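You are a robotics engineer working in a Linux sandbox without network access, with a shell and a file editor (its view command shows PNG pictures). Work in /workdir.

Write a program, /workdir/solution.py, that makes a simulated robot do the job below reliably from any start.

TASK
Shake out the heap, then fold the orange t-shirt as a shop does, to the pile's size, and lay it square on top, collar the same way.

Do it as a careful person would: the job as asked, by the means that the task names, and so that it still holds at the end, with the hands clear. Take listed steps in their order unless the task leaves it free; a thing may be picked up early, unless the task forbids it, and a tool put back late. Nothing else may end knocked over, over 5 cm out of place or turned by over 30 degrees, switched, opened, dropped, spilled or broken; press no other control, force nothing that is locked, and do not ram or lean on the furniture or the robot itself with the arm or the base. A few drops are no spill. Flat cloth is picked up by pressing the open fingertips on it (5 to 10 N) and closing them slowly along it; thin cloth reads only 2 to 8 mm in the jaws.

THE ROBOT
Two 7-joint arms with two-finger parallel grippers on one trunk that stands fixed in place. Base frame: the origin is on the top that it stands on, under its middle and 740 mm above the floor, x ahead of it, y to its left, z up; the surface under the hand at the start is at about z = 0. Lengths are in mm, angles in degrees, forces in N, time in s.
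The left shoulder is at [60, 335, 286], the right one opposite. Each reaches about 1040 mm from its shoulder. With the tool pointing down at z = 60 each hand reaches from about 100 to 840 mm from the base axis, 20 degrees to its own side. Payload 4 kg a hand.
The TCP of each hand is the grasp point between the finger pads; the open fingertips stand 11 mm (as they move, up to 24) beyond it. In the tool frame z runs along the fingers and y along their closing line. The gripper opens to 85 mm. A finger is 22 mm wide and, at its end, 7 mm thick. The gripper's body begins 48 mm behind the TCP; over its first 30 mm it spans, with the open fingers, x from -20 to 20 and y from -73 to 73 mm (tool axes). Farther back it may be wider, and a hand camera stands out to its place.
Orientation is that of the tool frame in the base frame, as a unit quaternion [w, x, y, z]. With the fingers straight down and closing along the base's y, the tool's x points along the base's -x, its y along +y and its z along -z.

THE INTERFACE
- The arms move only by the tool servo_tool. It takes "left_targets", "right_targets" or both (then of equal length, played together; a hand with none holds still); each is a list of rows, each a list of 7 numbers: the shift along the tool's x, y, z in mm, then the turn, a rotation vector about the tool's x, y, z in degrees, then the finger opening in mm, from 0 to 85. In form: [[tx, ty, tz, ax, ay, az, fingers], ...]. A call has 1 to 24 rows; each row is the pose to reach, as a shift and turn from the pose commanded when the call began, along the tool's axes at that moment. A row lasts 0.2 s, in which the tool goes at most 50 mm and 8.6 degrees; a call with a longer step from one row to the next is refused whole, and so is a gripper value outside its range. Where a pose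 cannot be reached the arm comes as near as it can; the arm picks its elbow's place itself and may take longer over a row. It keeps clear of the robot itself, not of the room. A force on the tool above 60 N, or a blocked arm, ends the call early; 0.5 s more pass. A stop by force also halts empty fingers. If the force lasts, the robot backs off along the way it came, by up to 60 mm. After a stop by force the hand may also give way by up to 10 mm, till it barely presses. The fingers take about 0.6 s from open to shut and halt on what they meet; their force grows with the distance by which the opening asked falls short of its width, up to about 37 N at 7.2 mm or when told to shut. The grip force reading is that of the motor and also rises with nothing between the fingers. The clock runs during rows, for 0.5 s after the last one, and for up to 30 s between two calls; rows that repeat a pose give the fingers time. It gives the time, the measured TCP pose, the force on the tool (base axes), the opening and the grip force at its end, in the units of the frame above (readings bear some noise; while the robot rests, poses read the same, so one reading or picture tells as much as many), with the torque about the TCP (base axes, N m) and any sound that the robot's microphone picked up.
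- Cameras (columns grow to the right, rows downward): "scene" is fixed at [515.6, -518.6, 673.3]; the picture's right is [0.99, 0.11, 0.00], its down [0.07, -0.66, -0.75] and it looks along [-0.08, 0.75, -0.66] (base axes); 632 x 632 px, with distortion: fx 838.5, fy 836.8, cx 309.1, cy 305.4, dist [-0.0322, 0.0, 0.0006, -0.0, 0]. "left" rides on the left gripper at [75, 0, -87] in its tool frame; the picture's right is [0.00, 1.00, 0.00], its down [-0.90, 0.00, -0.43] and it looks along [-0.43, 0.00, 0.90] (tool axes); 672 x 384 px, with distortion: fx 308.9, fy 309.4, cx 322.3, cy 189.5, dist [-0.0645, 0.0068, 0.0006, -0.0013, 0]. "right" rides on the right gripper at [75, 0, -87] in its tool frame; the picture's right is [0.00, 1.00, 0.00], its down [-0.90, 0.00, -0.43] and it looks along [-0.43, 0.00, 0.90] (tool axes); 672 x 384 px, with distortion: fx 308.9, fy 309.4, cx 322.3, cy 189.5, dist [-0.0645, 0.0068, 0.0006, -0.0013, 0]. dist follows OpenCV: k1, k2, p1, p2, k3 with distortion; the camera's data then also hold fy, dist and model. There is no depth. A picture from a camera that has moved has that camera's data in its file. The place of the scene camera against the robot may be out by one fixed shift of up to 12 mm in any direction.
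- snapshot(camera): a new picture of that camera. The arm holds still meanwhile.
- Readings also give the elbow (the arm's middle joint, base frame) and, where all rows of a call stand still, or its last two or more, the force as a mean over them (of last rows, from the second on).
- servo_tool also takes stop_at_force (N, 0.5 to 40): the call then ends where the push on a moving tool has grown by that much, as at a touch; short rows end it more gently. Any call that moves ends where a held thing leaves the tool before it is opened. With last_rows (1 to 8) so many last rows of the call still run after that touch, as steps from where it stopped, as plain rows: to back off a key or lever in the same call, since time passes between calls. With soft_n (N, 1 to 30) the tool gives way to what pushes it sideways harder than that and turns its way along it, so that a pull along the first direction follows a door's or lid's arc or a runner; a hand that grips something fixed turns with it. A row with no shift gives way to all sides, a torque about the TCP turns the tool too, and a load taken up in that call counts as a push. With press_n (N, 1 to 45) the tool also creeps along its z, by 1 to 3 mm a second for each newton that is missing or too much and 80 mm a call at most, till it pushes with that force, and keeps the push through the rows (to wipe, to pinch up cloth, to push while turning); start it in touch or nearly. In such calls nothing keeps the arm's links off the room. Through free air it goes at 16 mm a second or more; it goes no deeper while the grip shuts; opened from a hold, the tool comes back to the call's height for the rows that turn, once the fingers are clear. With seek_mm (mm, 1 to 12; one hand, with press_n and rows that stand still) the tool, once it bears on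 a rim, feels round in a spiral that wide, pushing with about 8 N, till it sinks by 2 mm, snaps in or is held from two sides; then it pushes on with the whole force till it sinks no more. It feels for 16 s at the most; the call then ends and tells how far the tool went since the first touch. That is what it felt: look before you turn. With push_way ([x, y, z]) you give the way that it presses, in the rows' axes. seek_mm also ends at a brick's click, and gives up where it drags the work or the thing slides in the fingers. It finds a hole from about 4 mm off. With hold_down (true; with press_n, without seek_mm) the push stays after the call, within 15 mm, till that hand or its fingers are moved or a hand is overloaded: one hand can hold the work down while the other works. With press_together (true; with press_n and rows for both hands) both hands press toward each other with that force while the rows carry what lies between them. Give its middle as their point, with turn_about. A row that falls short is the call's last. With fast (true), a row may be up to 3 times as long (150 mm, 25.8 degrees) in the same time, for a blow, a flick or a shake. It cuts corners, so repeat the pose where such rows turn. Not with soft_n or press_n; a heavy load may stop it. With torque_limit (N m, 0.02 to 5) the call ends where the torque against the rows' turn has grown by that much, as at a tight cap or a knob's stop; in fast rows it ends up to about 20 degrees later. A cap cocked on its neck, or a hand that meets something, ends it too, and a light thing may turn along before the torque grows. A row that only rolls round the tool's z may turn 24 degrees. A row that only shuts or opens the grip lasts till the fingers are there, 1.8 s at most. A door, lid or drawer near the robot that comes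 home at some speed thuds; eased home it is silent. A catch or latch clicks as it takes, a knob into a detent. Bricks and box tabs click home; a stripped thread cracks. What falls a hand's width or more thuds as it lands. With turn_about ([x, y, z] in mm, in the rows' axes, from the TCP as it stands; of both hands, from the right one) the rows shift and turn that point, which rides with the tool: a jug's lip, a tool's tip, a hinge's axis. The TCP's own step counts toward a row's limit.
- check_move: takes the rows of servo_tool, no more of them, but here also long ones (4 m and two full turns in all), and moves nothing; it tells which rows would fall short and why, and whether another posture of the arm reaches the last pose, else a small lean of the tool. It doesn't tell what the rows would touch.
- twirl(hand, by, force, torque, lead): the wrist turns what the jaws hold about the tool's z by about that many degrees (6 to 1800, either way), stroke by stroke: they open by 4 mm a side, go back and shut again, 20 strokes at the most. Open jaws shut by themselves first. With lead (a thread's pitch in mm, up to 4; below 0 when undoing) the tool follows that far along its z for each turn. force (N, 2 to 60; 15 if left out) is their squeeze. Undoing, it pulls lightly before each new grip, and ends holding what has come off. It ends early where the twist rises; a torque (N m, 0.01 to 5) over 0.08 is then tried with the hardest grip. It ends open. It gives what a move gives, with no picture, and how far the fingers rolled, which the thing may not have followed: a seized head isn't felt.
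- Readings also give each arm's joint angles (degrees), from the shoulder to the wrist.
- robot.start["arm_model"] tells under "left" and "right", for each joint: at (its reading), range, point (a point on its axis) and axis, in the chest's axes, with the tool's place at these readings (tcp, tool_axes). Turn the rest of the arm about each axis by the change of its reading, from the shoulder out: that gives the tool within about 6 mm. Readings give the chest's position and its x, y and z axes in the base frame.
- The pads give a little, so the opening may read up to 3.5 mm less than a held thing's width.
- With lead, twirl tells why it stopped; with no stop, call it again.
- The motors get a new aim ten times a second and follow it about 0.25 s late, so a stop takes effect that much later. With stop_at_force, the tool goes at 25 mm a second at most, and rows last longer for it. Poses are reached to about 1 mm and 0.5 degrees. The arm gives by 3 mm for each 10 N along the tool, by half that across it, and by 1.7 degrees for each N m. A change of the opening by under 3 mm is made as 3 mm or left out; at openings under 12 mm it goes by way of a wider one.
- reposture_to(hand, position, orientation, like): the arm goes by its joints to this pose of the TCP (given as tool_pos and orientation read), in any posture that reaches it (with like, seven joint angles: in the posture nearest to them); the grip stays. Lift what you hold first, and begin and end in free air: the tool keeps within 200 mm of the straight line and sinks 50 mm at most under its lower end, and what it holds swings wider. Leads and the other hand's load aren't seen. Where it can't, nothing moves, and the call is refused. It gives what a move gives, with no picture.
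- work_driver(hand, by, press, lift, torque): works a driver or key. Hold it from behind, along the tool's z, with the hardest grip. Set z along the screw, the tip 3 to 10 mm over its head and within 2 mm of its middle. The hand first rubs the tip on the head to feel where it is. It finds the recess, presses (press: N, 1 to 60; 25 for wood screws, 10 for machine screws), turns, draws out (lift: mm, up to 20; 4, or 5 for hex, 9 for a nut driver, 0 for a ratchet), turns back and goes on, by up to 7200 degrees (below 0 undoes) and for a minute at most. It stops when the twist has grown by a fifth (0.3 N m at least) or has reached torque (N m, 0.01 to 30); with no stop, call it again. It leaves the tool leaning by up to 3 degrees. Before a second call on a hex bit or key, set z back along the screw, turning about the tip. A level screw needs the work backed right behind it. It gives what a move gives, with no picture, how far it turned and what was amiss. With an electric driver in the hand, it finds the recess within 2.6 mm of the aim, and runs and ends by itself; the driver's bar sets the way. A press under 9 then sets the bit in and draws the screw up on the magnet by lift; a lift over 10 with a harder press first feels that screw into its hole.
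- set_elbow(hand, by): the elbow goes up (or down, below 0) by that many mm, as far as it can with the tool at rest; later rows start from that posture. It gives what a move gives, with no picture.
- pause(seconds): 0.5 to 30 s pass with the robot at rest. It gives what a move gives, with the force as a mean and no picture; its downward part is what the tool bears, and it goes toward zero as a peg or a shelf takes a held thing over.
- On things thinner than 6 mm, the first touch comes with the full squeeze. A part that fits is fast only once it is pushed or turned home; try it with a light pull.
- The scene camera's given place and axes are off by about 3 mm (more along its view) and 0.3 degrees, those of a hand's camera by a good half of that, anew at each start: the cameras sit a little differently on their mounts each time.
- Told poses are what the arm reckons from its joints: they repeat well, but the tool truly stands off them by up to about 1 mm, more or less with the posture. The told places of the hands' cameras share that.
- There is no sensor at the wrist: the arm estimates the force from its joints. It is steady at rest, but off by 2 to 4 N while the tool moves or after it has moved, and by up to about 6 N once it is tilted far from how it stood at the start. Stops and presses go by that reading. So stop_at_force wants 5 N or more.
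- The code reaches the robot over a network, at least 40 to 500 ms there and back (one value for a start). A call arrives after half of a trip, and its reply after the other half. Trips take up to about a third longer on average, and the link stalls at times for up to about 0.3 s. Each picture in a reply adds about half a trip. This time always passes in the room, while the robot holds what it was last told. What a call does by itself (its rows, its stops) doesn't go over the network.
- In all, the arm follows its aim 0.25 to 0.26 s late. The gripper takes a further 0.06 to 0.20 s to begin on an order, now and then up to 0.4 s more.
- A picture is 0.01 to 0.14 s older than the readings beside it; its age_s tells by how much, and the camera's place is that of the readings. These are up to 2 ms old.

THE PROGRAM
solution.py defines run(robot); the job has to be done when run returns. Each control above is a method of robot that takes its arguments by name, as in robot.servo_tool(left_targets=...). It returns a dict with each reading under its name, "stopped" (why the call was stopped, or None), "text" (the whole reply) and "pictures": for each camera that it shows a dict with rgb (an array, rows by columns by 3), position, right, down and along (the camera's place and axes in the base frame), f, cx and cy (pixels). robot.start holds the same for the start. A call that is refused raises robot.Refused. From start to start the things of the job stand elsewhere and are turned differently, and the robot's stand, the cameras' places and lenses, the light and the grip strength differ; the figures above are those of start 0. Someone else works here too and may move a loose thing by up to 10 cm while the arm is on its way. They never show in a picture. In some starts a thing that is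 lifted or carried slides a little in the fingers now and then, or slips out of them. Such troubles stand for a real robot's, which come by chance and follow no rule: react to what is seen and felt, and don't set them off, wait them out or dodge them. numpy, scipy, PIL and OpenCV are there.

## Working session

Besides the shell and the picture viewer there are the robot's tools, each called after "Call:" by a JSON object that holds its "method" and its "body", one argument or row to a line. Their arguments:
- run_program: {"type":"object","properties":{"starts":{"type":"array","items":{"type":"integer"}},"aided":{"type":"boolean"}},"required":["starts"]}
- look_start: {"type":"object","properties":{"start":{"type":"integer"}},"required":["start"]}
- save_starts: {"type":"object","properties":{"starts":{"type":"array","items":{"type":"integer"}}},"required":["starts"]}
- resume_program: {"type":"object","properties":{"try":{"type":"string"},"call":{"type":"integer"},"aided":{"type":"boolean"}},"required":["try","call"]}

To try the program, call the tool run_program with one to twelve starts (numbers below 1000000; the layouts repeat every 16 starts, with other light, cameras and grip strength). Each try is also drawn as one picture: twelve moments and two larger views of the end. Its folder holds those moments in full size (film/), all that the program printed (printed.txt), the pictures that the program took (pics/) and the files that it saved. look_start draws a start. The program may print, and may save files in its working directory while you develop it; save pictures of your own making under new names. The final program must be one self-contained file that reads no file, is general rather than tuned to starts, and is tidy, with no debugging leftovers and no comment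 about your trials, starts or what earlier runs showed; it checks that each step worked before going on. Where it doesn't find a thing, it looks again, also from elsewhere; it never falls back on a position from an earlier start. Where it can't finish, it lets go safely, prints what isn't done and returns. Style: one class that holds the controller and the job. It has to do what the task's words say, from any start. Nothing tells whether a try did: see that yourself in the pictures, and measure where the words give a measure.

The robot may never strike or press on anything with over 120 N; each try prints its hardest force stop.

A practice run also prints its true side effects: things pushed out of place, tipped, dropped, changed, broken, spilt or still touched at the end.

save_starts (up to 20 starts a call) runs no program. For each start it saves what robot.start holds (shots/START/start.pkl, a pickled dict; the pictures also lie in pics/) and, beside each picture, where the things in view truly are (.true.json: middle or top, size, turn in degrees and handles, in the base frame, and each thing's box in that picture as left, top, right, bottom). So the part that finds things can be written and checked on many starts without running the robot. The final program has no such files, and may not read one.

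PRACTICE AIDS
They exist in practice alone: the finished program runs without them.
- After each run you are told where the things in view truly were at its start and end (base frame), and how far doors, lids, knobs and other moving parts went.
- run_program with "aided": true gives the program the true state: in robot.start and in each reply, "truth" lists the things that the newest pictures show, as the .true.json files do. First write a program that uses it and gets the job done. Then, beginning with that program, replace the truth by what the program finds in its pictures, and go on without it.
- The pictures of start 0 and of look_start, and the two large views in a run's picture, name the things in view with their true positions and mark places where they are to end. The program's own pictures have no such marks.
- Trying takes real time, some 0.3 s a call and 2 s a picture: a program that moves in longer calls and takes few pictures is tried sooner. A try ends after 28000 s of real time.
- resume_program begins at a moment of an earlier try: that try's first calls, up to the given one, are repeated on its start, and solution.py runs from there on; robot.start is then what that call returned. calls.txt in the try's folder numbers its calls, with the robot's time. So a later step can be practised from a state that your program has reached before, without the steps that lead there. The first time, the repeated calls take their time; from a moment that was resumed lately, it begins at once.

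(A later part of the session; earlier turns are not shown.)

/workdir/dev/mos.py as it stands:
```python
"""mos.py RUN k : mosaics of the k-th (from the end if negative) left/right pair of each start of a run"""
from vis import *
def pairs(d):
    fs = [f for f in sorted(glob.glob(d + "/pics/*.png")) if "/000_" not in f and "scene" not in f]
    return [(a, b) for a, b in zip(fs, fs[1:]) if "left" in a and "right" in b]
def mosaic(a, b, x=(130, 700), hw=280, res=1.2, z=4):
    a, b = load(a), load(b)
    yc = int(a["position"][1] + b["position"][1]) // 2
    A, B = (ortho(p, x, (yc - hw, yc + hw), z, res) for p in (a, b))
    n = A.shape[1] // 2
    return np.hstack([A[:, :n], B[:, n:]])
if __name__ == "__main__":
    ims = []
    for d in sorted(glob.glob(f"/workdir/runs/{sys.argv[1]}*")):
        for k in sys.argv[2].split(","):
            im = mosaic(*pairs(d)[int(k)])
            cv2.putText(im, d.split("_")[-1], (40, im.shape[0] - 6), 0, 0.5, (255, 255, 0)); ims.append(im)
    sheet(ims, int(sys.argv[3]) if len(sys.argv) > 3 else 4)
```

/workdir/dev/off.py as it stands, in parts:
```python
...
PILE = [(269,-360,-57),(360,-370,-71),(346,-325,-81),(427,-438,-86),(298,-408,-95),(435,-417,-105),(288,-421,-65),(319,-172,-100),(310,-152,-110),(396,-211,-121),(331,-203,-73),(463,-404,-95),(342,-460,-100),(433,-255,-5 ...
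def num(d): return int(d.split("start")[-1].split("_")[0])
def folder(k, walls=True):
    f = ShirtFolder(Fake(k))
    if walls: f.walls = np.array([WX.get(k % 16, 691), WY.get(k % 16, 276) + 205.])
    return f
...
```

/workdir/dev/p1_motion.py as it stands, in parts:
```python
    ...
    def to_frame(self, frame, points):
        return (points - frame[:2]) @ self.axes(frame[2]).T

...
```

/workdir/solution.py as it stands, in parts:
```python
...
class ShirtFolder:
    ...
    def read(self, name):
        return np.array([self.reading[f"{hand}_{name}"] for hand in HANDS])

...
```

```bash
cd /workdir/dev; cat p5_job.py; cat mk.sh; cat var.py; cat hook0.py hook1.py
```

```text
    # ---- The job ----

    def attempt(self, action, *arguments):
        """Do one piece of handling; if it is cut short, put the shirt down. The caller looks at the outcome."""
        try:
            action(*arguments)
        except RuntimeError:
            self.put_down()

    def lies_open(self):
        """Whether the shirt lies flat and face down, its collar toward the robot."""
        hem, _ = self.find_hem()
        if hem is None or abs(hem[2]) > 20 or self.cover() < 0.9 or self.face_up():
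            return False
        return self.body(200)[1] > 0.94 * LENGTH

    def shake_out(self):
        """Spread the shirt till it lies open."""
        self.find_shirt()
        for _ in range(SPREADS):
            self.attempt(self.spread)
            self.find_shirt()
            if self.lies_open():
                return
        raise RuntimeError("it did not come to lie open")

    def smooth_sleeves(self):
        """Draw out any sleeve that lies tucked under its shoulder."""
        for _ in range(2):
            frame, length = self.body(200)
            s, slack = self.tucks(frame, length)
            if slack.max() < 18:
                return
            self.attempt(self.draw_cuffs, frame, s, slack, slack >= 18)
            self.find_shirt()

    def fold_in(self, frame, stretch, line, height, goal):
        """Fold whatever stands out beyond the lines on both sides along a stretch onto the back."""
        for tried in range(TRIES + 1):
            s = self.outermost(frame, stretch, line)
            busy = self.edges(frame, s) > self.pile_size[1] / 2 + 22
            if not busy.any():
                return
            if tried < TRIES:
                self.attempt(self.turn_flaps, frame, s, busy, line, height, goal, tried)
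                self.find_shirt()
        raise RuntimeError("a side did not stay folded")

    def fold_sides(self):
        """Fold the sides in, first near the hem, then by the cuffs; the bend takes up some of the width."""
        frame, half = self.body(200)[0], self.pile_size[1] / 2
        self.fold_in(frame, (-76, -64), half - 2, 10, -70)
        self.fold_in(frame, (-LENGTH, -150), half - 17, 16, CUFF_S - 27)
        frame = self.body(350)[0]
        if not all(-40 < self.edges(frame, s).sum() - 2 * half < 28 for s in (-100, -200, -300)):
            raise RuntimeError("its sides did not fold to the pile's width")

    def fold_half(self):
        """Fold the collar over to the hem; give the hem's frame and the lower half's edges."""
        for tried in range(TRIES):
            frame, length = self.body(350)
            lower = self.edges(frame, -70)
            self.attempt(self.turn_collar, frame, length, tried)
            self.find_shirt()
            if self.face_up():
                return frame, lower
        raise RuntimeError("its collar did not come over to the hem")

    def stack(self, frame, lower):
        """Lay the folded shirt on the pile, looking at both just before."""
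        for tried in range(TRIES):
            self.find_pile(self.pile[:2])
            self.find_shirt()
            middle, size = self.box(frame)
            mark = self.print_frame(self.colour, self.shirt)
            if mark is None or np.abs(size - self.pile_size).max() > 40:
                raise RuntimeError("it did not fold to the pile's size")
            self.print_due = self.to_frame(frame, mark[:2]) - middle
            self.attempt(self.carry_to_pile, frame, np.maximum(lower - 30 - 6 * tried, 45))
            if self.stacked:
                return
        raise RuntimeError("it could not be carried")

    def lies_square(self):
        """Whether the shirt keeps within the pile's edges, its print upright and where it is due."""
        cloth, mark = self.printed(self.look_at_pile(self.pile[:2]), self.pile_top + 15)
        if mark is None or abs(self.wrap(mark[2] - self.pile[2])) > 25:
            return False
        beyond = np.abs(self.to_frame(self.pile, GRID[cloth])) - self.pile_size / 2
        return max(beyond.max(), np.abs(self.to_frame(self.pile, mark[:2]) - self.print_due).max()) < 25

    def unstack(self):
        """Lift the shirt off the pile by its collar and lay it in the lane."""
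        collar = self.to_table(self.pile, [self.pile_size[0] / 2 - 18, 0])
        self.spread_by_tip(collar, self.pile[2], self.pile_top + 3)
        self.stacked = False

    def work(self):
        """Do the job; where a step cannot be mended, shake the shirt out anew."""
        for rounds_left in reversed(range(ROUNDS)):
            try:
                if not self.stacked:
                    undone = "shaken out, folded or stacked"
                    if self.lane is None:
                        self.survey()
                    self.shake_out()
                    self.smooth_sleeves()
                    undone = "folded or stacked"
                    self.fold_sides()
                    frame, lower = self.fold_half()
                    undone = "stacked"
                    self.stack(frame, lower)
                undone = "seen to lie square on the pile"
                if self.lies_square():
                    return
                report = "The shirt does not lie square on the pile."
                if rounds_left:
                    self.unstack()
            except (RuntimeError, ValueError) as trouble:
                report = f"The shirt is not {undone}: {trouble}."
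                self.put_down()
        print(report)


def run(robot):
    ShirtFolder(robot).work()
#!/bin/bash
# mk.sh: dev build;  mk.sh final: the plain program
cd /workdir/dev
if [ "$1" = final ]; then cat p[0-9]_*.py > ../solution.py
else ( echo "SRC = r'''"; cat p[0-9]_*.py; echo "'''"; cat hook0.py var.py ${1:-hook1.py} ) > ../solution.py; fi
python3 - <<'PY'
import ast,glob
ast.parse(open('/workdir/solution.py').read())
src="".join(open(f).read() for f in sorted(glob.glob("p[0-9]_*.py"))); ast.parse(src)
exec(open("var.py").read())
for k,v in VARIANTS.items():
    s=src
    for a,b in v: assert s.count(a)==1,(k,a,s.count(a)); s=s.replace(a,b)
    ast.parse(s)
print("lines",src.count("\n"),"longest",max(map(len,src.split("\n"))))
PY
ONE = ("= 3, 10, 3", "= 1, 6, 3")
TWO = ("= 3, 10, 3", "= 2, 6, 3")
ONCE = "not hasattr(self, 'again') and not setattr(self, 'again', 1) or "
STRIP = ("if not all(-40", "if " + ONCE + "not all(-40")
END = ("                    self.smooth_sleeves()\n", "                    if hasattr(self, 'again'): return\n                    self.smooth_sleeves()\n")
VARIANTS = {k: [TWO, STRIP, END] if k in (189, 190, 195) else [ONE] for k in range(187, 210)}
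import os, sys, time, json, traceback
_log = open("log.txt", "w")
def say(*a): print(*a, file=_log, flush=True)
START = int(os.getcwd().split("start")[-1].split("_")[0])
def things(r, name): return [o for o in r.get("truth") or [] if o["name"] == name]
class Spy:
    def __init__(s, robot):
        s.r = robot; s.start = robot.start; s.Refused = robot.Refused; s.t0 = time.time(); s.n = 0; s.truth = None
    def __getattr__(s, name):
        def call(**kw):
            l = getattr(s.r, name)(**kw); s.n += 1
            who = "/".join(f.name for f in traceback.extract_stack()[-7:-1] if f.name not in ("move", "play", "command", "run", "<listcomp>", "<module>", "work"))
            if name == "snapshot":
                t = things(l, "orange t-shirt")
                if t:
                    s.truth = t[0]
                    if kw["camera"] == "right": say("   truth", {k: np.round(v).astype(int).tolist() if k != "lies_open" else v for k, v in t[0].items() if k not in ("name", "box")})
                say(f"#{s.n} snap {kw['camera']} {who.split('/snap')[0].split('/')[-1]}")
            elif name == "check_move": say(l)
            else:
                I = lambda v: ",".join(str(int(round(x))) for x in v)
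                say(f"#{s.n} [{time.time()-s.t0:.0f}s t={l['clock']}] {name[:5]} {who} n={len(kw.get('left_targets', []))}", *[f"| {I(l[h+'_tool_pos'])} F{I(l[h+'_ft_force'])} w{l[h+'_width']} E{I(l[h+'_elbow'])} J{I(l[h+'_joint angles'])}" for h in ("left", "right")], "STOP " + l["stopped"] if l["stopped"] else "", *[f"STOP {k}: {v}" for k, v in l.items() if "reach" in k or "sound" in k])
            return l
        return call
for _old, _new in VARIANTS.get(START, []):
    assert SRC.count(_old) == 1, _old
    SRC = SRC.replace(_old, _new)
exec(compile(SRC, "sol", "exec"))
class Dev(ShirtFolder):
    def survey(s):
        super().survey(); say("survey", s.walls, s.pile, s.pile_size, s.pile_top, s.lane)
    def spread(s):
        say("hem", *s.find_hem(), s.face_up(), s.shirt.sum() * 4, s.stage); super().spread()
    def spread_by_tip(s, *a):
        say("tip", a); super().spread_by_tip(*a)
    def tucks(s, *a):
        r = super().tucks(*a); say("sleeves", *r); return r
    def fold_sides(s):
        say("open", *s.body(200), round(100 * s.cover()))
        try: super().fold_sides()
        finally:
            (frame, length), width = s.body(350), 0
            say("strip", frame, length, width, [s.edges(frame, -x).round().tolist() for x in (20, 100, 200, 300, 360)])
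    def outermost(s, frame, *a):
        r = super().outermost(frame, *a); say("flap", r, s.edges(frame, r)); return r
    def box(s, frame):
        middle, size = super().box(frame)
        if sys._getframe(1).f_code.co_name == "stack": say("packet", np.array([*s.to_table(frame, middle), frame[2]]), size, middle, s.print_frame(s.colour, s.shirt))
        return middle, size
    def printed(s, picture, z):
        cloth, mark = super().printed(picture, z); g = sys._getframe(1)
        if g.f_code.co_name == "lies_square" and mark is not None:
            say("final", np.max(np.abs(s.to_frame(s.pile, GRID[cloth])) - s.pile_size / 2), s.to_frame(s.pile, mark[:2]) - s.print_due, s.wrap(mark[2] - s.pile[2]))
        return cloth, mark
    def lies_square(s):
        r = super().lies_square(); say("DONE" if r else "Not square"); return r
    def put_down(s):
        e = sys.exc_info()[1]
        say("Interrupted:" if sys._getframe(1).f_code.co_name == "attempt" else "Starting over:", e)
        if isinstance(e, ValueError): say(traceback.format_exc()[-700:])
        super().put_down()
def run(robot):
    say(VARIANTS.get(START))
    np.set_printoptions(precision=1, suppress=True, legacy="1.25")
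    try: Dev(Spy(robot)).work()
    except Exception: say(traceback.format_exc()[-900:])
```

```bash
cd /workdir/dev; cat stage.py; python stage.py 026 hem 8 189,190,195; cp /tmp/v.png /tmp/v1.png; Z=1.5 python stage.py 026 hem,sleeves,open,flap,strip,packet,final 4 200; cp /tmp/v.png /tmp/v2.png
```

```text
"""stage.py RUN tag[,tag] [cols]: top views of the picture pair just before each log line that starts with tag (tag:k = only k-th)"""
from off import *
import re
ims=[]
sel=sys.argv[4].split(",") if len(sys.argv)>4 else None
for d in sorted(glob.glob(f"/workdir/runs/{sys.argv[1]}*"),key=lambda d:(d.split("/")[-1][:3],num(d))):
    if sel and str(num(d)) not in sel: continue
    f=folder(num(d)); L=open(d+"/log.txt").read().split("\n")
    files=[x for x in sorted(glob.glob(d+"/pics/*.png")) if "/000_" not in x]
    for tag in sys.argv[2].split(","):
        name,*k=tag.split(":"); hits=[]; n=0
        for l in L:
            if re.match(r"#\d+ snap",l): n+=1
            if l.startswith(name+" "): hits.append(n)
        if k: hits=hits[int(k[0]):][:1]
        for n in hits:
            fs=[x for x in files[n-2:n] if "scene" not in x]
            if name=="final": fs=fs[-1:]
            pics=[load(x) for x in fs]
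            z={"final":55,"packet":12,"strip":8}.get(name,4)
            c,_=f.top_view(pics,z); m=np.mean([p["position"][:2] for p in pics],axis=0)
            if name in("sleeves","open","flap","strip"): m[0]=min(f.walls[0]-66,610)-215
            hx,hy={"strip":(250,150),"packet":(160,150),"final":(180,180)}.get(name,(260,270))
            marks=[]
            if name=="final":
                p=PILE[num(d)%16]; m=np.array(p[:2]); marks=[f.to_table(np.array([p[0],p[1],p[2]+90.]),np.array([[1,1],[1,-1],[-1,-1],[-1,1]])*[114.5,94.5])]
            ims.append(show(c,marks,x=(m[0]-hx,m[0]+hx),y=(m[1]-hy,m[1]+hy),zoom={"final":1.8,"packet":1.8}.get(name,float(__import__("os").environ.get("Z",0.95))),label=f"{num(d)} {tag}"))
sheet(ims,int(sys.argv[3]) if len(sys.argv)>3 else 6)
```

View /tmp/v1.png

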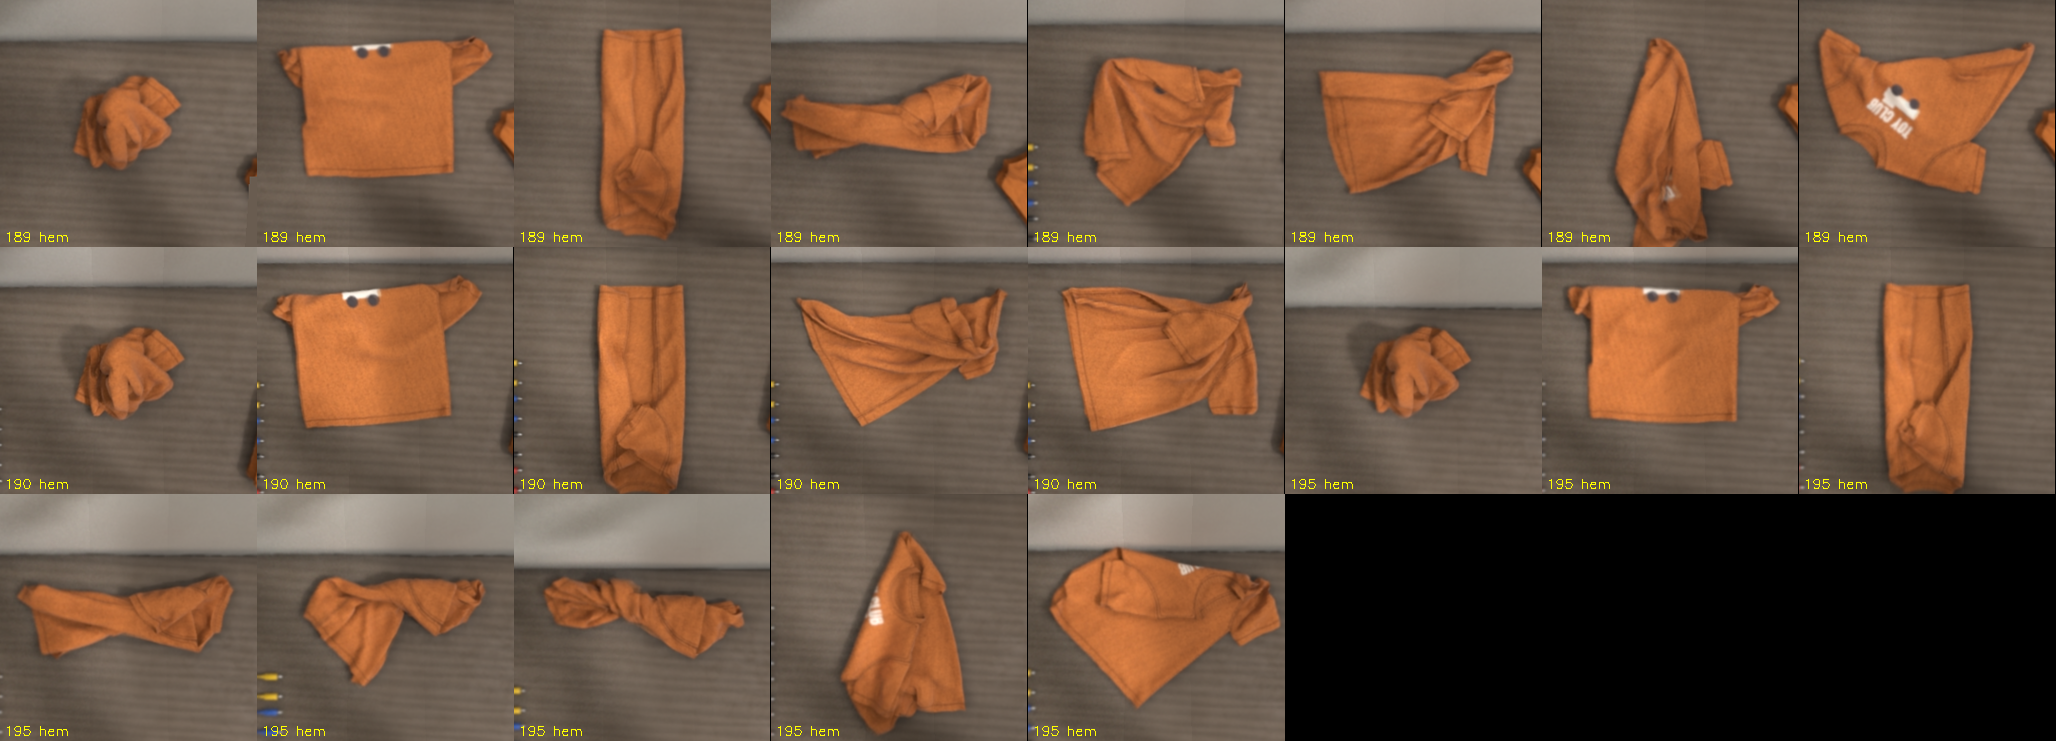

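View /tmp/v2.png

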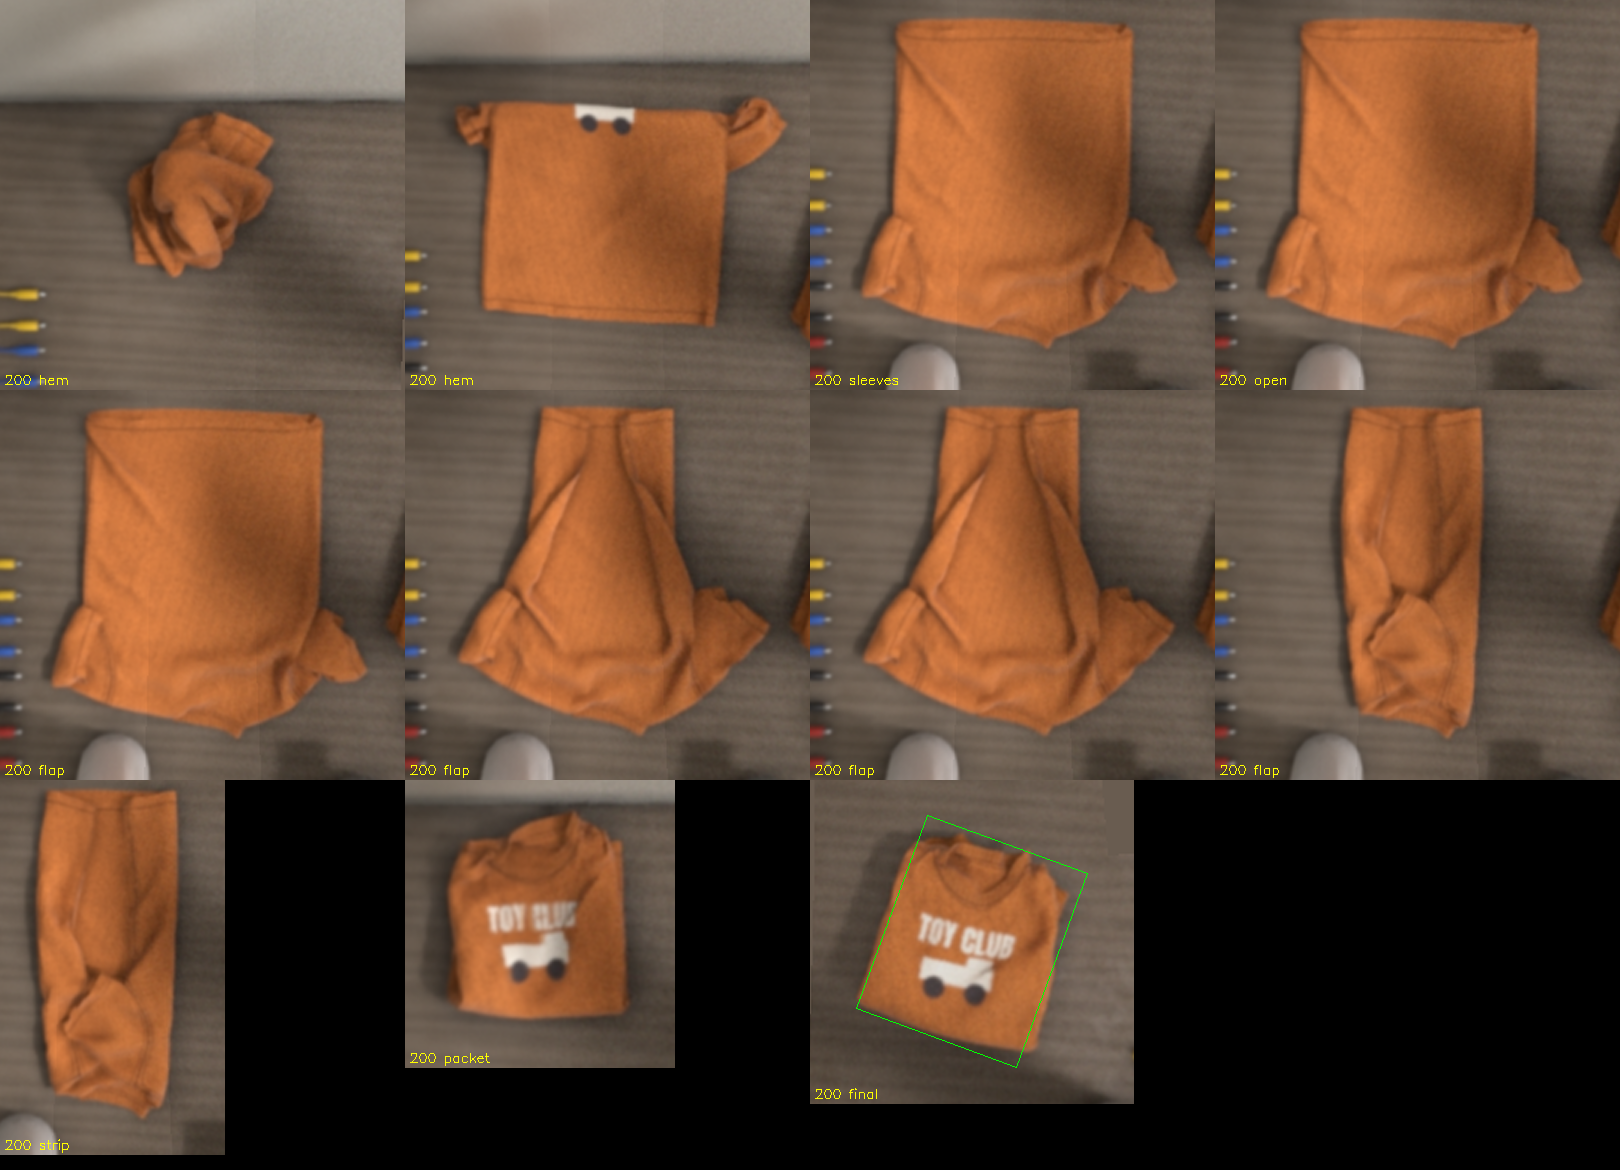

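```bash
cd /workdir/dev; cat neat.py; python neat.py 026; grep -v '^#' ../runs/026_start200/log.txt | cut -c1-420 | tail -22; ls ../runs/026_start200 ../runs/026_start200/film
```

```text
"""neat.py RUN [starts]: squareness and stereo heights of the packets"""
from off import *
import re
ims=[]
sel=sys.argv[2].split(",") if len(sys.argv)>2 else None
def one(d):
    try: return _one(d)
    except Exception as e: print(num(d),e); return []
def _one(d):
    f=folder(num(d)); L=open(d+"/log.txt").read().split("\n")
    files=[x for x in sorted(glob.glob(d+"/pics/*.png")) if "/000_" not in x]; n=0; out=[]
    for l in L:
        if re.match(r"#\d+ snap",l): n+=1
        if l.startswith("packet "):
            N=[float(x) for x in re.findall(r"-?\d+\.?\d*",l)]; fr=np.array(N[:3])
            pics=[load(x) for x in files[n-2:n]]; c,_=f.top_view(pics,12)
            m=[b for b in f.blobs(f.orange(c)) if f.sample(b,fr[:2])][0]; P=GRID[m].astype(np.float32)
            (_,(a,b),_)=cv2.minAreaRect(P)
            q=f.to_frame(fr,P); hem=-N[5]
            w=[np.ptp(q[abs(q[:,0]-s)<2,1])+2 for s in (-80,0,70)]
            print(num(d),f"size {np.ptp(q,axis=0).round()+2} fill {m.sum()*4/(a+2)/(b+2):.3f} overhang {q[:,0].max()-hem:.0f} widths {np.round(w)}")
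            o=dict(x=(fr[0]-135,fr[0]+135),y=(fr[1]-125,fr[1]+125),zoom=2)
            out+=[show(c,label=str(num(d)),**o)]
    return out
for d in sorted(glob.glob(f"/workdir/runs/{sys.argv[1]}*"),key=lambda d:(d.split("/")[-1][:3],num(d))):
    if not sel or str(num(d)) in sel: ims+=one(d)
sheet(ims,6)
187 size [222. 205.] fill 0.900 overhang 16 widths [198. 198. 194.]
188 size [224. 202.] fill 0.911 overhang 23 widths [198. 198. 184.]
191 size [220. 203.] fill 0.916 overhang 15 widths [198. 200. 190.]
192 size [220. 196.] fill 0.897 overhang 22 widths [192. 186. 182.]
194 size [222. 199.] fill 0.908 overhang 18 widths [192. 190. 186.]
199 size [220. 200.] fill 0.889 overhang 19 widths [194. 186. 178.]
200 size [227. 201.] fill 0.863 overhang 39 widths [198. 194. 178.]
201 size [222. 195.] fill 0.916 overhang 21 widths [188. 192. 186.]
202 size [223. 206.] fill 0.892 overhang 24 widths [204. 196. 190.]
survey [596. 690.] [ 311.  -148.6  -20.6] [226.3 186.5] 36.815729674636444 [530.  213.1   0. ]
   truth {'centre': [470, 251, 32], 'corners': [[360, 278, 4], [543, 146, 9], [577, 230, 2], [379, 332, 3]], 'top_z': 111, 'own_corners': [[393, 229, 1], [463, 253, 1], [540, 165, 1], [399, 314, 1]], 'lies_open': 0.2, 'neck': [557, 247, 5]}
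hem None 0 False 28128 0
   truth {'centre': [438, 211, 8], 'corners': [[267, 378, 2], [246, 69, 13], [531, -17, 2], [535, 414, 5]], 'top_z': 41, 'own_corners': [[267, 378, 2], [246, 69, 13], [509, -17, 1], [510, 402, 10]], 'lies_open': 0.66, 'neck': [420, 210, 2]}
hem [260.  227.  174.7] 151.64761785138597 False 93436 1
   truth {'centre': [312, 212, 5], 'corners': [[189, 0, 11], [538, 62, 3], [536, 363, 9], [176, 410, 7]], 'top_z': 28, 'own_corners': [[530, 363, 18], [532, 60, 11], [189, 0, 11], [186, 377, 13]], 'lies_open': 0.9, 'neck': [119, 212, 3]}
sleeves [-348.9 -324.5] [-10.2   7.8]
open [539.9 208.9  -1.4] 428.7971095986447 99
flap [-70.3 -69.4] [155.4 154.8]
   truth {'centre': [320, 213, 7], 'corners': [[108, 164, 2], [542, 122, 6], [544, 296, 2], [208, 407, 7]], 'top_z': 29, 'own_corners': [[525, 230, 11], [532, 184, 13], [246, -1, 9], [212, 372, 12]], 'lies_open': 0.7, 'neck': [126, 215, 7]}
flap [-69.  -70.4] [97.4 84.8]
flap [-310.4 -283.2] [185.3 216.1]
   truth {'centre': [317, 216, 9], 'corners': [[140, 286, 15], [127, 142, 11], [543, 124, 10], [544, 296, 2]], 'top_z': 36, 'own_corners': [[525, 229, 8], [531, 186, 14], [224, 273, 21], [209, 184, 11]], 'lies_open': 0.5, 'neck': [122, 214, 2]}
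flap [-200.5 -230.1] [96.1 84.8]
strip [543.9 215.9  -0.5] 433.5154859893981 0 [[84.0, 90.0], [91.0, 91.0], [93.0, 90.0], [86.0, 86.0], [79.0, 83.0]]
   truth {'centre': [455, 211, 14], 'corners': [[374, 313, 4], [361, 115, 14], [552, 119, 7], [550, 295, 2]], 'top_z': 52, 'own_corners': [[533, 226, 6], [541, 182, 8], [464, 232, 5], [484, 189, 12]], 'lies_open': 0.27, 'neck': [572, 212, 22]}
   truth {'centre': [455, 211, 14], 'corners': [[374, 313, 4], [361, 115, 14], [552, 119, 7], [550, 295, 2]], 'top_z': 52, 'own_corners': [[533, 226, 6], [541, 182, 8], [464, 232, 5], [484, 189, 12]], 'lies_open': 0.27, 'neck': [572, 212, 22]}
   truth {'centre': [455, 211, 14], 'corners': [[374, 313, 4], [361, 115, 14], [552, 119, 7], [550, 295, 2]], 'top_z': 52, 'own_corners': [[533, 226, 6], [541, 182, 8], [464, 232, 5], [484, 189, 12]], 'lies_open': 0.27, 'neck': [572, 212, 22]}
packet [470.  212.7  -0.5] [228.5 199.1] [-73.8  -3.8] [448.6 222.3  15.8]
   truth {'centre': [297, -148, 56], 'corners': [[188, -218, 60], [395, -235, 61], [421, -91, 47], [245, -31, 65]], 'top_z': 83, 'own_corners': [[373, -158, 45], [359, -191, 50], [299, -131, 47], [310, -178, 53]], 'lies_open': 0.27, 'neck': [411, -179, 49]}
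final 15.511959511942734 [ 4.1 -7.8] 5.316583467015391
DONE
../runs/026_start200:
calls.txt
film
film.png
log.txt
pics
printed.txt
solution.py

../runs/026_start200/film:
00_0s.png
01_16s.png
02_34s.png
03_49s.png
04_66s.png
05_78s.png
06_97s.png
07_111s.png
08_133s.png
09_150s.png
10_179s.png
11_190s.png
```

```bash
cd /workdir/dev; python stage.py 026 packet,final 6; cat off.py; cat rep.py
```

```text
"""offline access to the class"""
import pickle, glob, sys
from vis import load, sheet
from mos import pairs
src = "".join(open(f"/workdir/dev/{f}").read() for f in sorted(x.split("/")[-1] for x in glob.glob("/workdir/dev/p[0-9]_*.py")))
exec(compile(src, "sol", "exec"))
class Fake:
    Refused = ValueError
    def __init__(s, k): s.start = pickle.load(open(f"/workdir/shots/{k % 16}/start.pkl", "rb"))
WX = {8: 591, 10: 641, 2: 741, 7: 741, 11: 741, 13: 741}
WY = {6: 226, 11: 226, 12: 226, 2: 326, 10: 426, 13: 426, 8: 476, 9: 476, 7: 526}
PILE = [(269,-360,-57),(360,-370,-71),(346,-325,-81),(427,-438,-86),(298,-408,-95),(435,-417,-105),(288,-421,-65),(319,-172,-100),(310,-152,-110),(396,-211,-121),(331,-203,-73),(463,-404,-95),(342,-460,-100),(433,-255,-55),(368,-376,-105),(384,-376,-118)]
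def num(d): return int(d.split("start")[-1].split("_")[0])
def folder(k, walls=True):
    f = ShirtFolder(Fake(k))
    if walls: f.walls = np.array([WX.get(k % 16, 691), WY.get(k % 16, 276) + 205.])
    return f
def show(colour, marks=(), x=(60, 760), y=(-320, 320), label="", zoom=1.5, masks=()):
    im = np.clip(np.exp(colour) * [105, 92, 80], 0, 255).astype(np.uint8)
    im = cv2.resize(im, None, fx=zoom, fy=zoom, interpolation=cv2.INTER_CUBIC)
    px = lambda p: (int(round(((p[1] + 800) / CELL + .5) * zoom - .5)), int(round((p[0] / CELL + .5) * zoom - .5)))
    for m, c in masks:
        cs, _ = cv2.findContours(cv2.resize(m.astype(np.uint8), None, fx=zoom, fy=zoom, interpolation=cv2.INTER_NEAREST), cv2.RETR_LIST, cv2.CHAIN_APPROX_NONE)
        cv2.drawContours(im, cs, -1, c, 1)
    for m in marks:
        m = np.asarray(m)
        if m.ndim == 1: cv2.circle(im, px(m), 3, (0, 255, 255), -1)
        else: cv2.polylines(im, [np.array([px(p) for p in m])], len(m) > 2, (0, 255, 0), 1)
    a, b = px((x[0], y[0])), px((x[1], y[1]))
    im = np.ascontiguousarray(im[max(a[1], 0):b[1], max(a[0], 0):b[0]][::-1, ::-1])
    cv2.putText(im, label, (4, im.shape[0] - 6), 0, 0.45, (255, 255, 0))
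    return im
"""rep.py RUN: one-line-per-event compact report"""
from off import *
import re,ast
for d in sorted(glob.glob(f"/workdir/runs/{sys.argv[1]}*"),key=lambda d:(d.split("/")[-1][:3],num(d))):
    f=folder(num(d)); T=None; out=[]; p=PILE[num(d)%16]; P=np.array([p[0],p[1],p[2]+90.]); w=""
    for l in open(d+"/log.txt"):
        l=l.rstrip(); tag=l.split(" ")[0]; N=[float(x) for x in re.findall(r"-?\d+\.?\d*",l)]
        if l.startswith("   truth"): T=ast.literal_eval(l[9:])
        if "carry_to_pile/pinch n=1 " in l: out.append("w"+"/".join(re.findall(r" w([0-9.]+)",l)))
        if "STOP" in l and "changed by as much" not in l: out.append("\n     "+l.split(" ")[0]+" "+l.split(" ")[4]+" "+re.sub(r"hand out of reach, approached as far as the arm can|; the commanded.*","",l[l.index("STOP"):])[:130]+"\n    ")
        if tag=="hem": out.append("h" if "None" not in l else "e")
        if tag=="open": out.append(f"open {N[3]:.0f}x{N[4]:.0f}")
        if tag=="sleeves": out.append(f"sl{N[-2]:.0f},{N[-1]:.0f}")
        if tag=="flap": out.append("f")
        if tag=="strip": out.append("strip "+",".join(f"{a+b:.0f}" for a,b in zip(N[5::2],N[6::2])))
        if tag=="packet": out.append(f"| packet {N[3]:.0f}x{N[4]:.0f}"+(f" top {T['top_z']}" if T else ""))
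        if tag=="final":
            out.append(f"| final {','.join(f'{x:.0f}' for x in N)}")
            if T: n=f.to_frame(P,np.array(T['neck'][:2])); out.append(f"neck {n[0]:.0f},{n[1]:.0f} top {T['top_z']-42}")
        if tag=="survey": S=np.array(N[2:5])
        if tag=="aligned":
            A=f.to_frame(P,f.to_table(S,np.array(N).reshape(-1,2))); s=sorted(A[[1,3],0]); t=sorted(A[[4,5],1]); out.append(f"s{s[0]:.0f}..{s[1]:.0f} t{t[0]:.0f}..{t[1]:.0f} = {s[1]-s[0]:.0f}x{t[1]-t[0]:.0f}")
        if tag in("Interrupted:","Starting","DONE","Not") or "Error" in tag: out.append("<"+l[:70]+">")
    print(num(d),*out)
```

View /tmp/v.png

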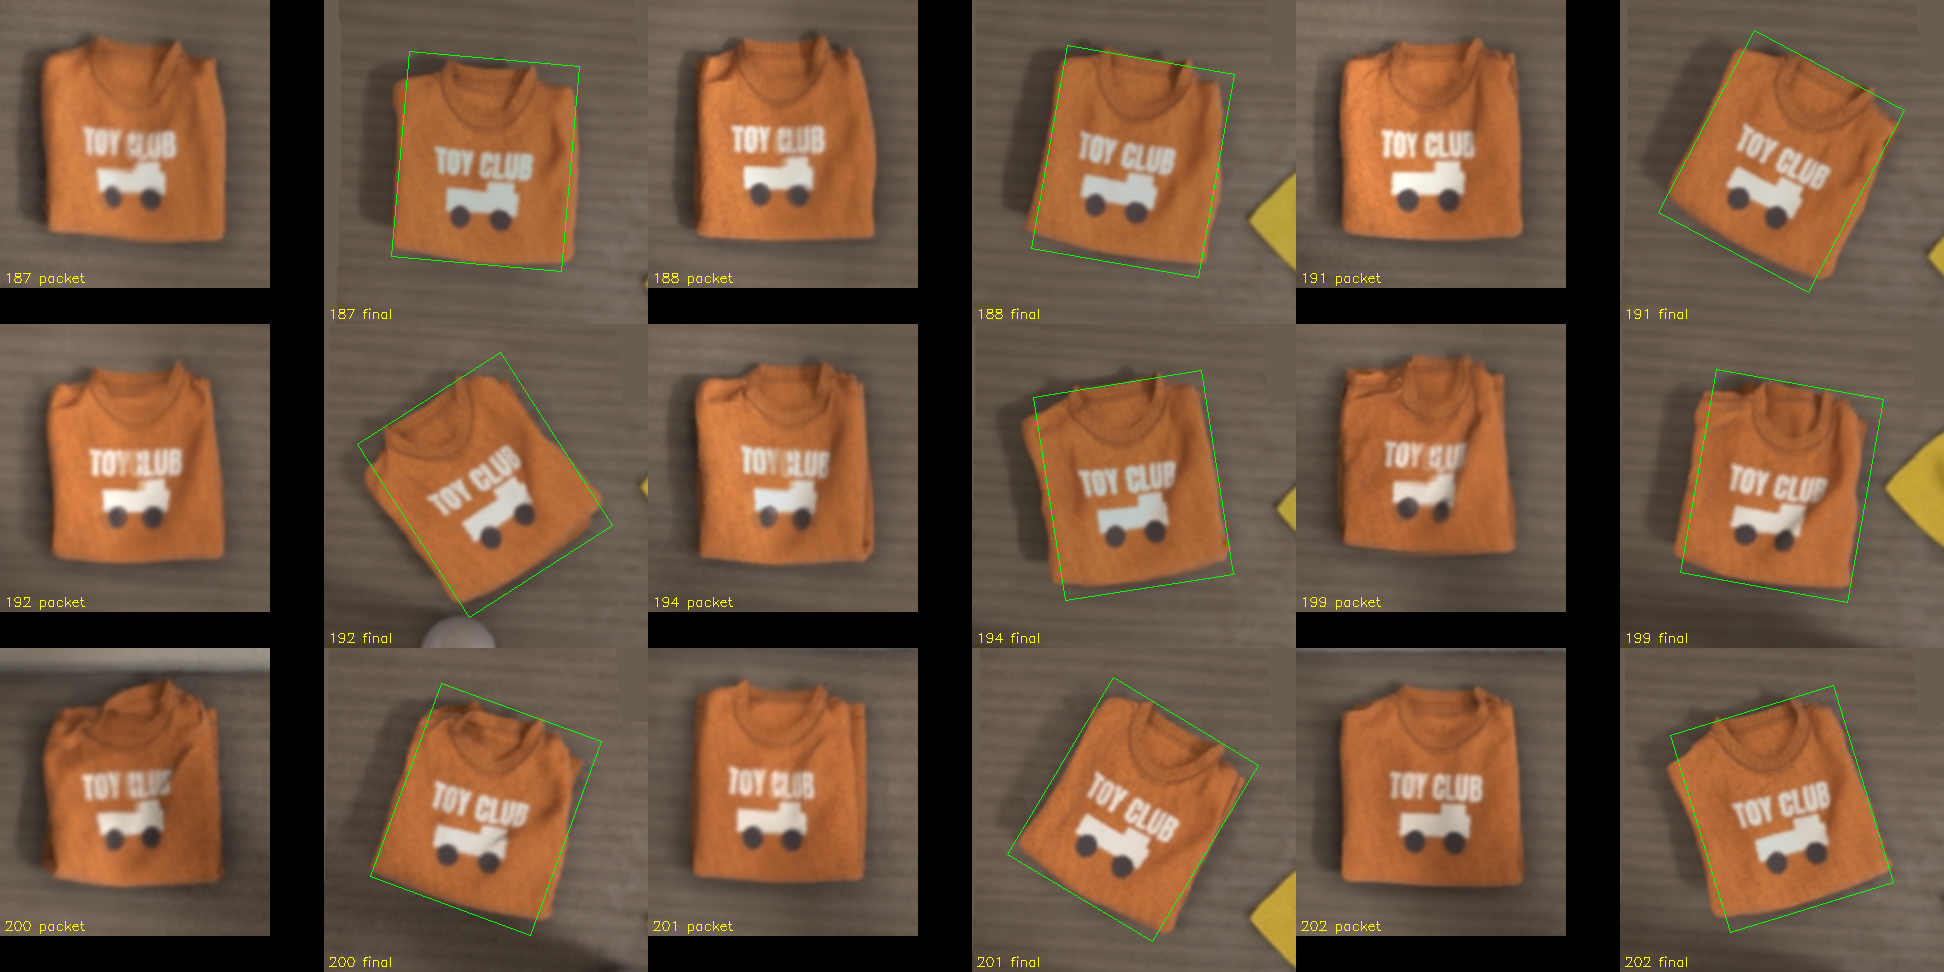

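```bash
cd /workdir/dev; cat > offs.py <<'EOF'
from off import *
import re,ast
for run in sys.argv[1:]:
  for d in sorted(glob.glob(f"/workdir/runs/{run}*"),key=lambda d:(d.split("/")[-1][:3],num(d))):
    f=folder(num(d)); T=None; p=PILE[num(d)%16]; P=np.array([p[0],p[1],p[2]+90.])
    for l in open(d+"/log.txt"):
        tag=l.split(" ")[0]; N=[float(x) for x in re.findall(r"-?\d+\.?\d*",l)]
        if l.startswith("   truth"): T=ast.literal_eval(l[9:])
        if tag=="survey": S=np.array(N[2:5])
        if tag=="packet" and T: fr=np.array(N[:3]); c0=f.to_frame(fr,np.array(T['centre'][:2])); n0=f.to_frame(fr,np.array(T['neck'][:2]))
        if tag=="final" and T:
            C=f.to_frame(P,np.array(T['corners'])[:,:2])
            print(num(d),"seen pile",f.to_frame(P,S[:2]).round(),round(S[2]-P[2],1),"packet c",c0.round(),"neck",n0.round(),"| final c",f.to_frame(P,np.array(T['centre'][:2])).round(),"neck",f.to_frame(P,np.array(T['neck'][:2])).round(),"corners",C.round().astype(int).tolist())
EOF
python offs.py 025 026
```

```text
171 seen pile [ 2. -1.] 0.4 packet c [-15.   2.] neck [100.   2.] | final c [-9.  0.] neck [106.   4.] corners [[-89, -99], [84, -88], [87, 100], [-95, 94]]
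172 seen pile [3. 2.] -0.2 packet c [-17.  -4.] neck [106. -18.] | final c [-9. -2.] neck [112. -14.] corners [[-99, -92], [102, -74], [93, 84], [-104, 93]]
175 seen pile [-0.  2.] 0.6 packet c [-6.  1.] neck [99. -9.] | final c [ 0. -2.] neck [112.  -8.] corners [[-88, -94], [105, -81], [86, 92], [-93, 82]]
176 seen pile [-3.  5.] -0.4 packet c [-9.  5.] neck [105.   4.] | final c [-17.   5.] neck [95. -6.] corners [[-91, 111], [-116, -85], [67, -96], [89, 89]]
178 seen pile [-3. -0.] 0.5 packet c [-6.  3.] neck [109.  -9.] | final c [-3.  9.] neck [115.  -0.] corners [[-86, 104], [-90, -93], [93, -90], [89, 110]]
180 seen pile [-3. -1.] 0.5 packet c [-11.   3.] neck [102.  -1.] | final c [-6.  0.] neck [107.  -2.] corners [[-93, -101], [92, -96], [91, 96], [-84, 97]]
181 seen pile [-3.  4.] -0.9 packet c [-9.  5.] neck [103.  -6.] | final c [-5.  5.] neck [109.  -4.] corners [[-96, -94], [103, -77], [79, 105], [-99, 97]]
182 seen pile [-0.  3.] -0.1 packet c [-9.  4.] neck [99.  2.] | final c [-3.  8.] neck [110.   6.] corners [[-92, 104], [-92, -85], [101, -76], [95, 96]]
183 seen pile [-3.  2.] 1.3 packet c [-9. -0.] neck [106.  -4.] | final c [-7.  1.] neck [110.   5.] corners [[-92, -101], [91, -93], [84, 93], [-100, 98]]
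184 seen pile [-1.  4.] 0.3 packet c [-5. -3.] neck [ 95. -21.] | final c [-2. -1.] neck [107. -12.] corners [[-88, -93], [109, -67], [75, 98], [-88, 93]]
186 seen pile [-0.  5.] 0.2 packet c [-10.  -1.] neck [103. -15.] | final c [-3.  3.] neck [113.  -8.] corners [[-93, 100], [-92, -98], [108, -77], [93, 97]]
187 seen pile [-3.  3.] 0.4 packet c [-10.  -3.] neck [107.  -5.] | final c [-8. -1.] neck [108.   2.] corners [[-98, 91], [-95, -105], [92, -89], [78, 109]]
188 seen pile [2. 2.] 0.2 packet c [-15.   0.] neck [106.  -2.] | final c [-7.  3.] neck [115.   2.] corners [[-99, -97], [102, -77], [95, 93], [-94, 104]]
191 seen pile [ 1. -0.] 0.6 packet c [-13.  -1.] neck [106.  -9.] | final c [-4. -2.] neck [113.  -4.] corners [[-93, -103], [99, -95], [87, 102], [-92, 94]]
192 seen pile [-1.  4.] -0.4 packet c [-9.  1.] neck [104.  -2.] | final c [-4.  4.] neck [111.   6.] corners [[-90, 94], [-84, -102], [104, -66], [83, 106]]
194 seen pile [-2.  4.] 0.2 packet c [-9.  0.] neck [111. -13.] | final c [-3.  5.] neck [116.  -4.] corners [[-91, 103], [-85, -97], [101, -84], [88, 108]]
199 seen pile [-1.  5.] 0.8 packet c [-11.  -1.] neck [107. -13.] | final c [-6.  6.] neck [112.  -5.] corners [[-90, -97], [106, -60], [80, 105], [-93, 99]]
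200 seen pile [-0.  4.] -0.6 packet c [-15.  -2.] neck [102.   0.] | final c [-14.  -1.] neck [104.   9.] corners [[-92, -104], [108, -49], [83, 95], [-102, 91]]
201 seen pile [-3. -2.] 0.9 packet c [-10.   3.] neck [105.  -2.] | final c [-6. -1.] neck [110.  -1.] corners [[-89, -100], [95, -88], [93, 91], [-97, 86]]
202 seen pile [-3.  2.] -1.1 packet c [-8.  2.] neck [109. -14.] | final c [-4.  3.] neck [114. -10.] corners [[-85, 104], [-92, -100], [95, -82], [82, 107]]
```

```bash
cd /workdir/dev; mkdir -p old/026; cp p[0-9]_*.py old/026/; echo 'VARIANTS = {}' > var.py
python - <<'EOF'
s=open('p5_job.py').read()
s=s.replace("half - 2, 10, -70","half - 5, 10, -70").replace("half - 17, 16,","half - 19, 16,")
open('p5_job.py','w').write(s)
EOF
bash mk.sh final; python -m pyflakes ../solution.py 2>&1 | head; python - <<'EOF'
import ast,re
src=open('/workdir/solution.py').read(); t=ast.parse(src)
for n in ast.walk(t):
    if isinstance(n,ast.FunctionDef) and len(re.findall(r'\b'+n.name+r'\b',src))<2: print("unused",n.name)
    if isinstance(n,ast.FunctionDef):
        st={x.id for x in ast.walk(n) if isinstance(x,ast.Name) and isinstance(x.ctx,ast.Store)}|{a.arg for a in n.args.args}
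        ld={x.id for x in ast.walk(n) if isinstance(x,ast.Name) and isinstance(x.ctx,ast.Load)}
        if st-ld-{'_'}: print(n.name,st-ld)
for name in set(re.findall(r'\b[A-Z_]{2,}\b',src)):
    if len(re.findall(r'\b'+name+r'\b',src))<2: print("once",name)
EOF
head -30 ../runs/026_start200/calls.txt | cut -c1-200; ls ../runs/026_start200/pics | head -60
```

```text
lines 825 longest 115
python3.13: No module named pyflakes
unused run
unused __init__
once LEAN_Y
once INTER_LINEAR
once CHAIN_APPROX_NONE
once RETR_EXTERNAL
1 2.2 s reposture_to
2 4.5 s reposture_to
3 9.6 s servo_tool
4 14.4 s reposture_to
5 15.8 s reposture_to
6 15.9 s snapshot
7 15.9 s snapshot
8 18.8 s servo_tool
9 21.2 s reposture_to
10 22.4 s reposture_to
11 22.4 s snapshot
12 25.5 s servo_tool
13 25.6 s snapshot
14 25.7 s snapshot
15 28.6 s servo_tool
16 30.2 s servo_tool
17 33.0 s servo_tool
18 33.7 s servo_tool
19 37.9 s servo_tool
20 44.1 s servo_tool
21 46.0 s servo_tool
22 47.0 s servo_tool
23 49.1 s servo_tool
24 54.3 s servo_tool
25 57.2 s servo_tool
26 59.6 s servo_tool
27 61.5 s reposture_to
28 63.4 s reposture_to
29 63.4 s snapshot
30 63.5 s snapshot
000_left.json
000_left.png
000_right.json
000_right.png
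000_scene.json
000_scene.png
008_left.json
008_left.png
009_right.json
009_right.png
014_right.json
014_right.png
016_left.json
016_left.png
017_right.json
017_right.png
038_left.json
038_left.png
039_right.json
039_right.png
056_left.json
056_left.png
057_right.json
057_right.png
068_left.json
068_left.png
069_right.json
069_right.png
080_left.json
080_left.png
081_right.json
081_right.png
095_left.json
095_left.png
096_right.json
096_right.png
098_right.json
098_right.png
100_left.json
100_left.png
101_right.json
101_right.png
115_right.json
115_right.png
```

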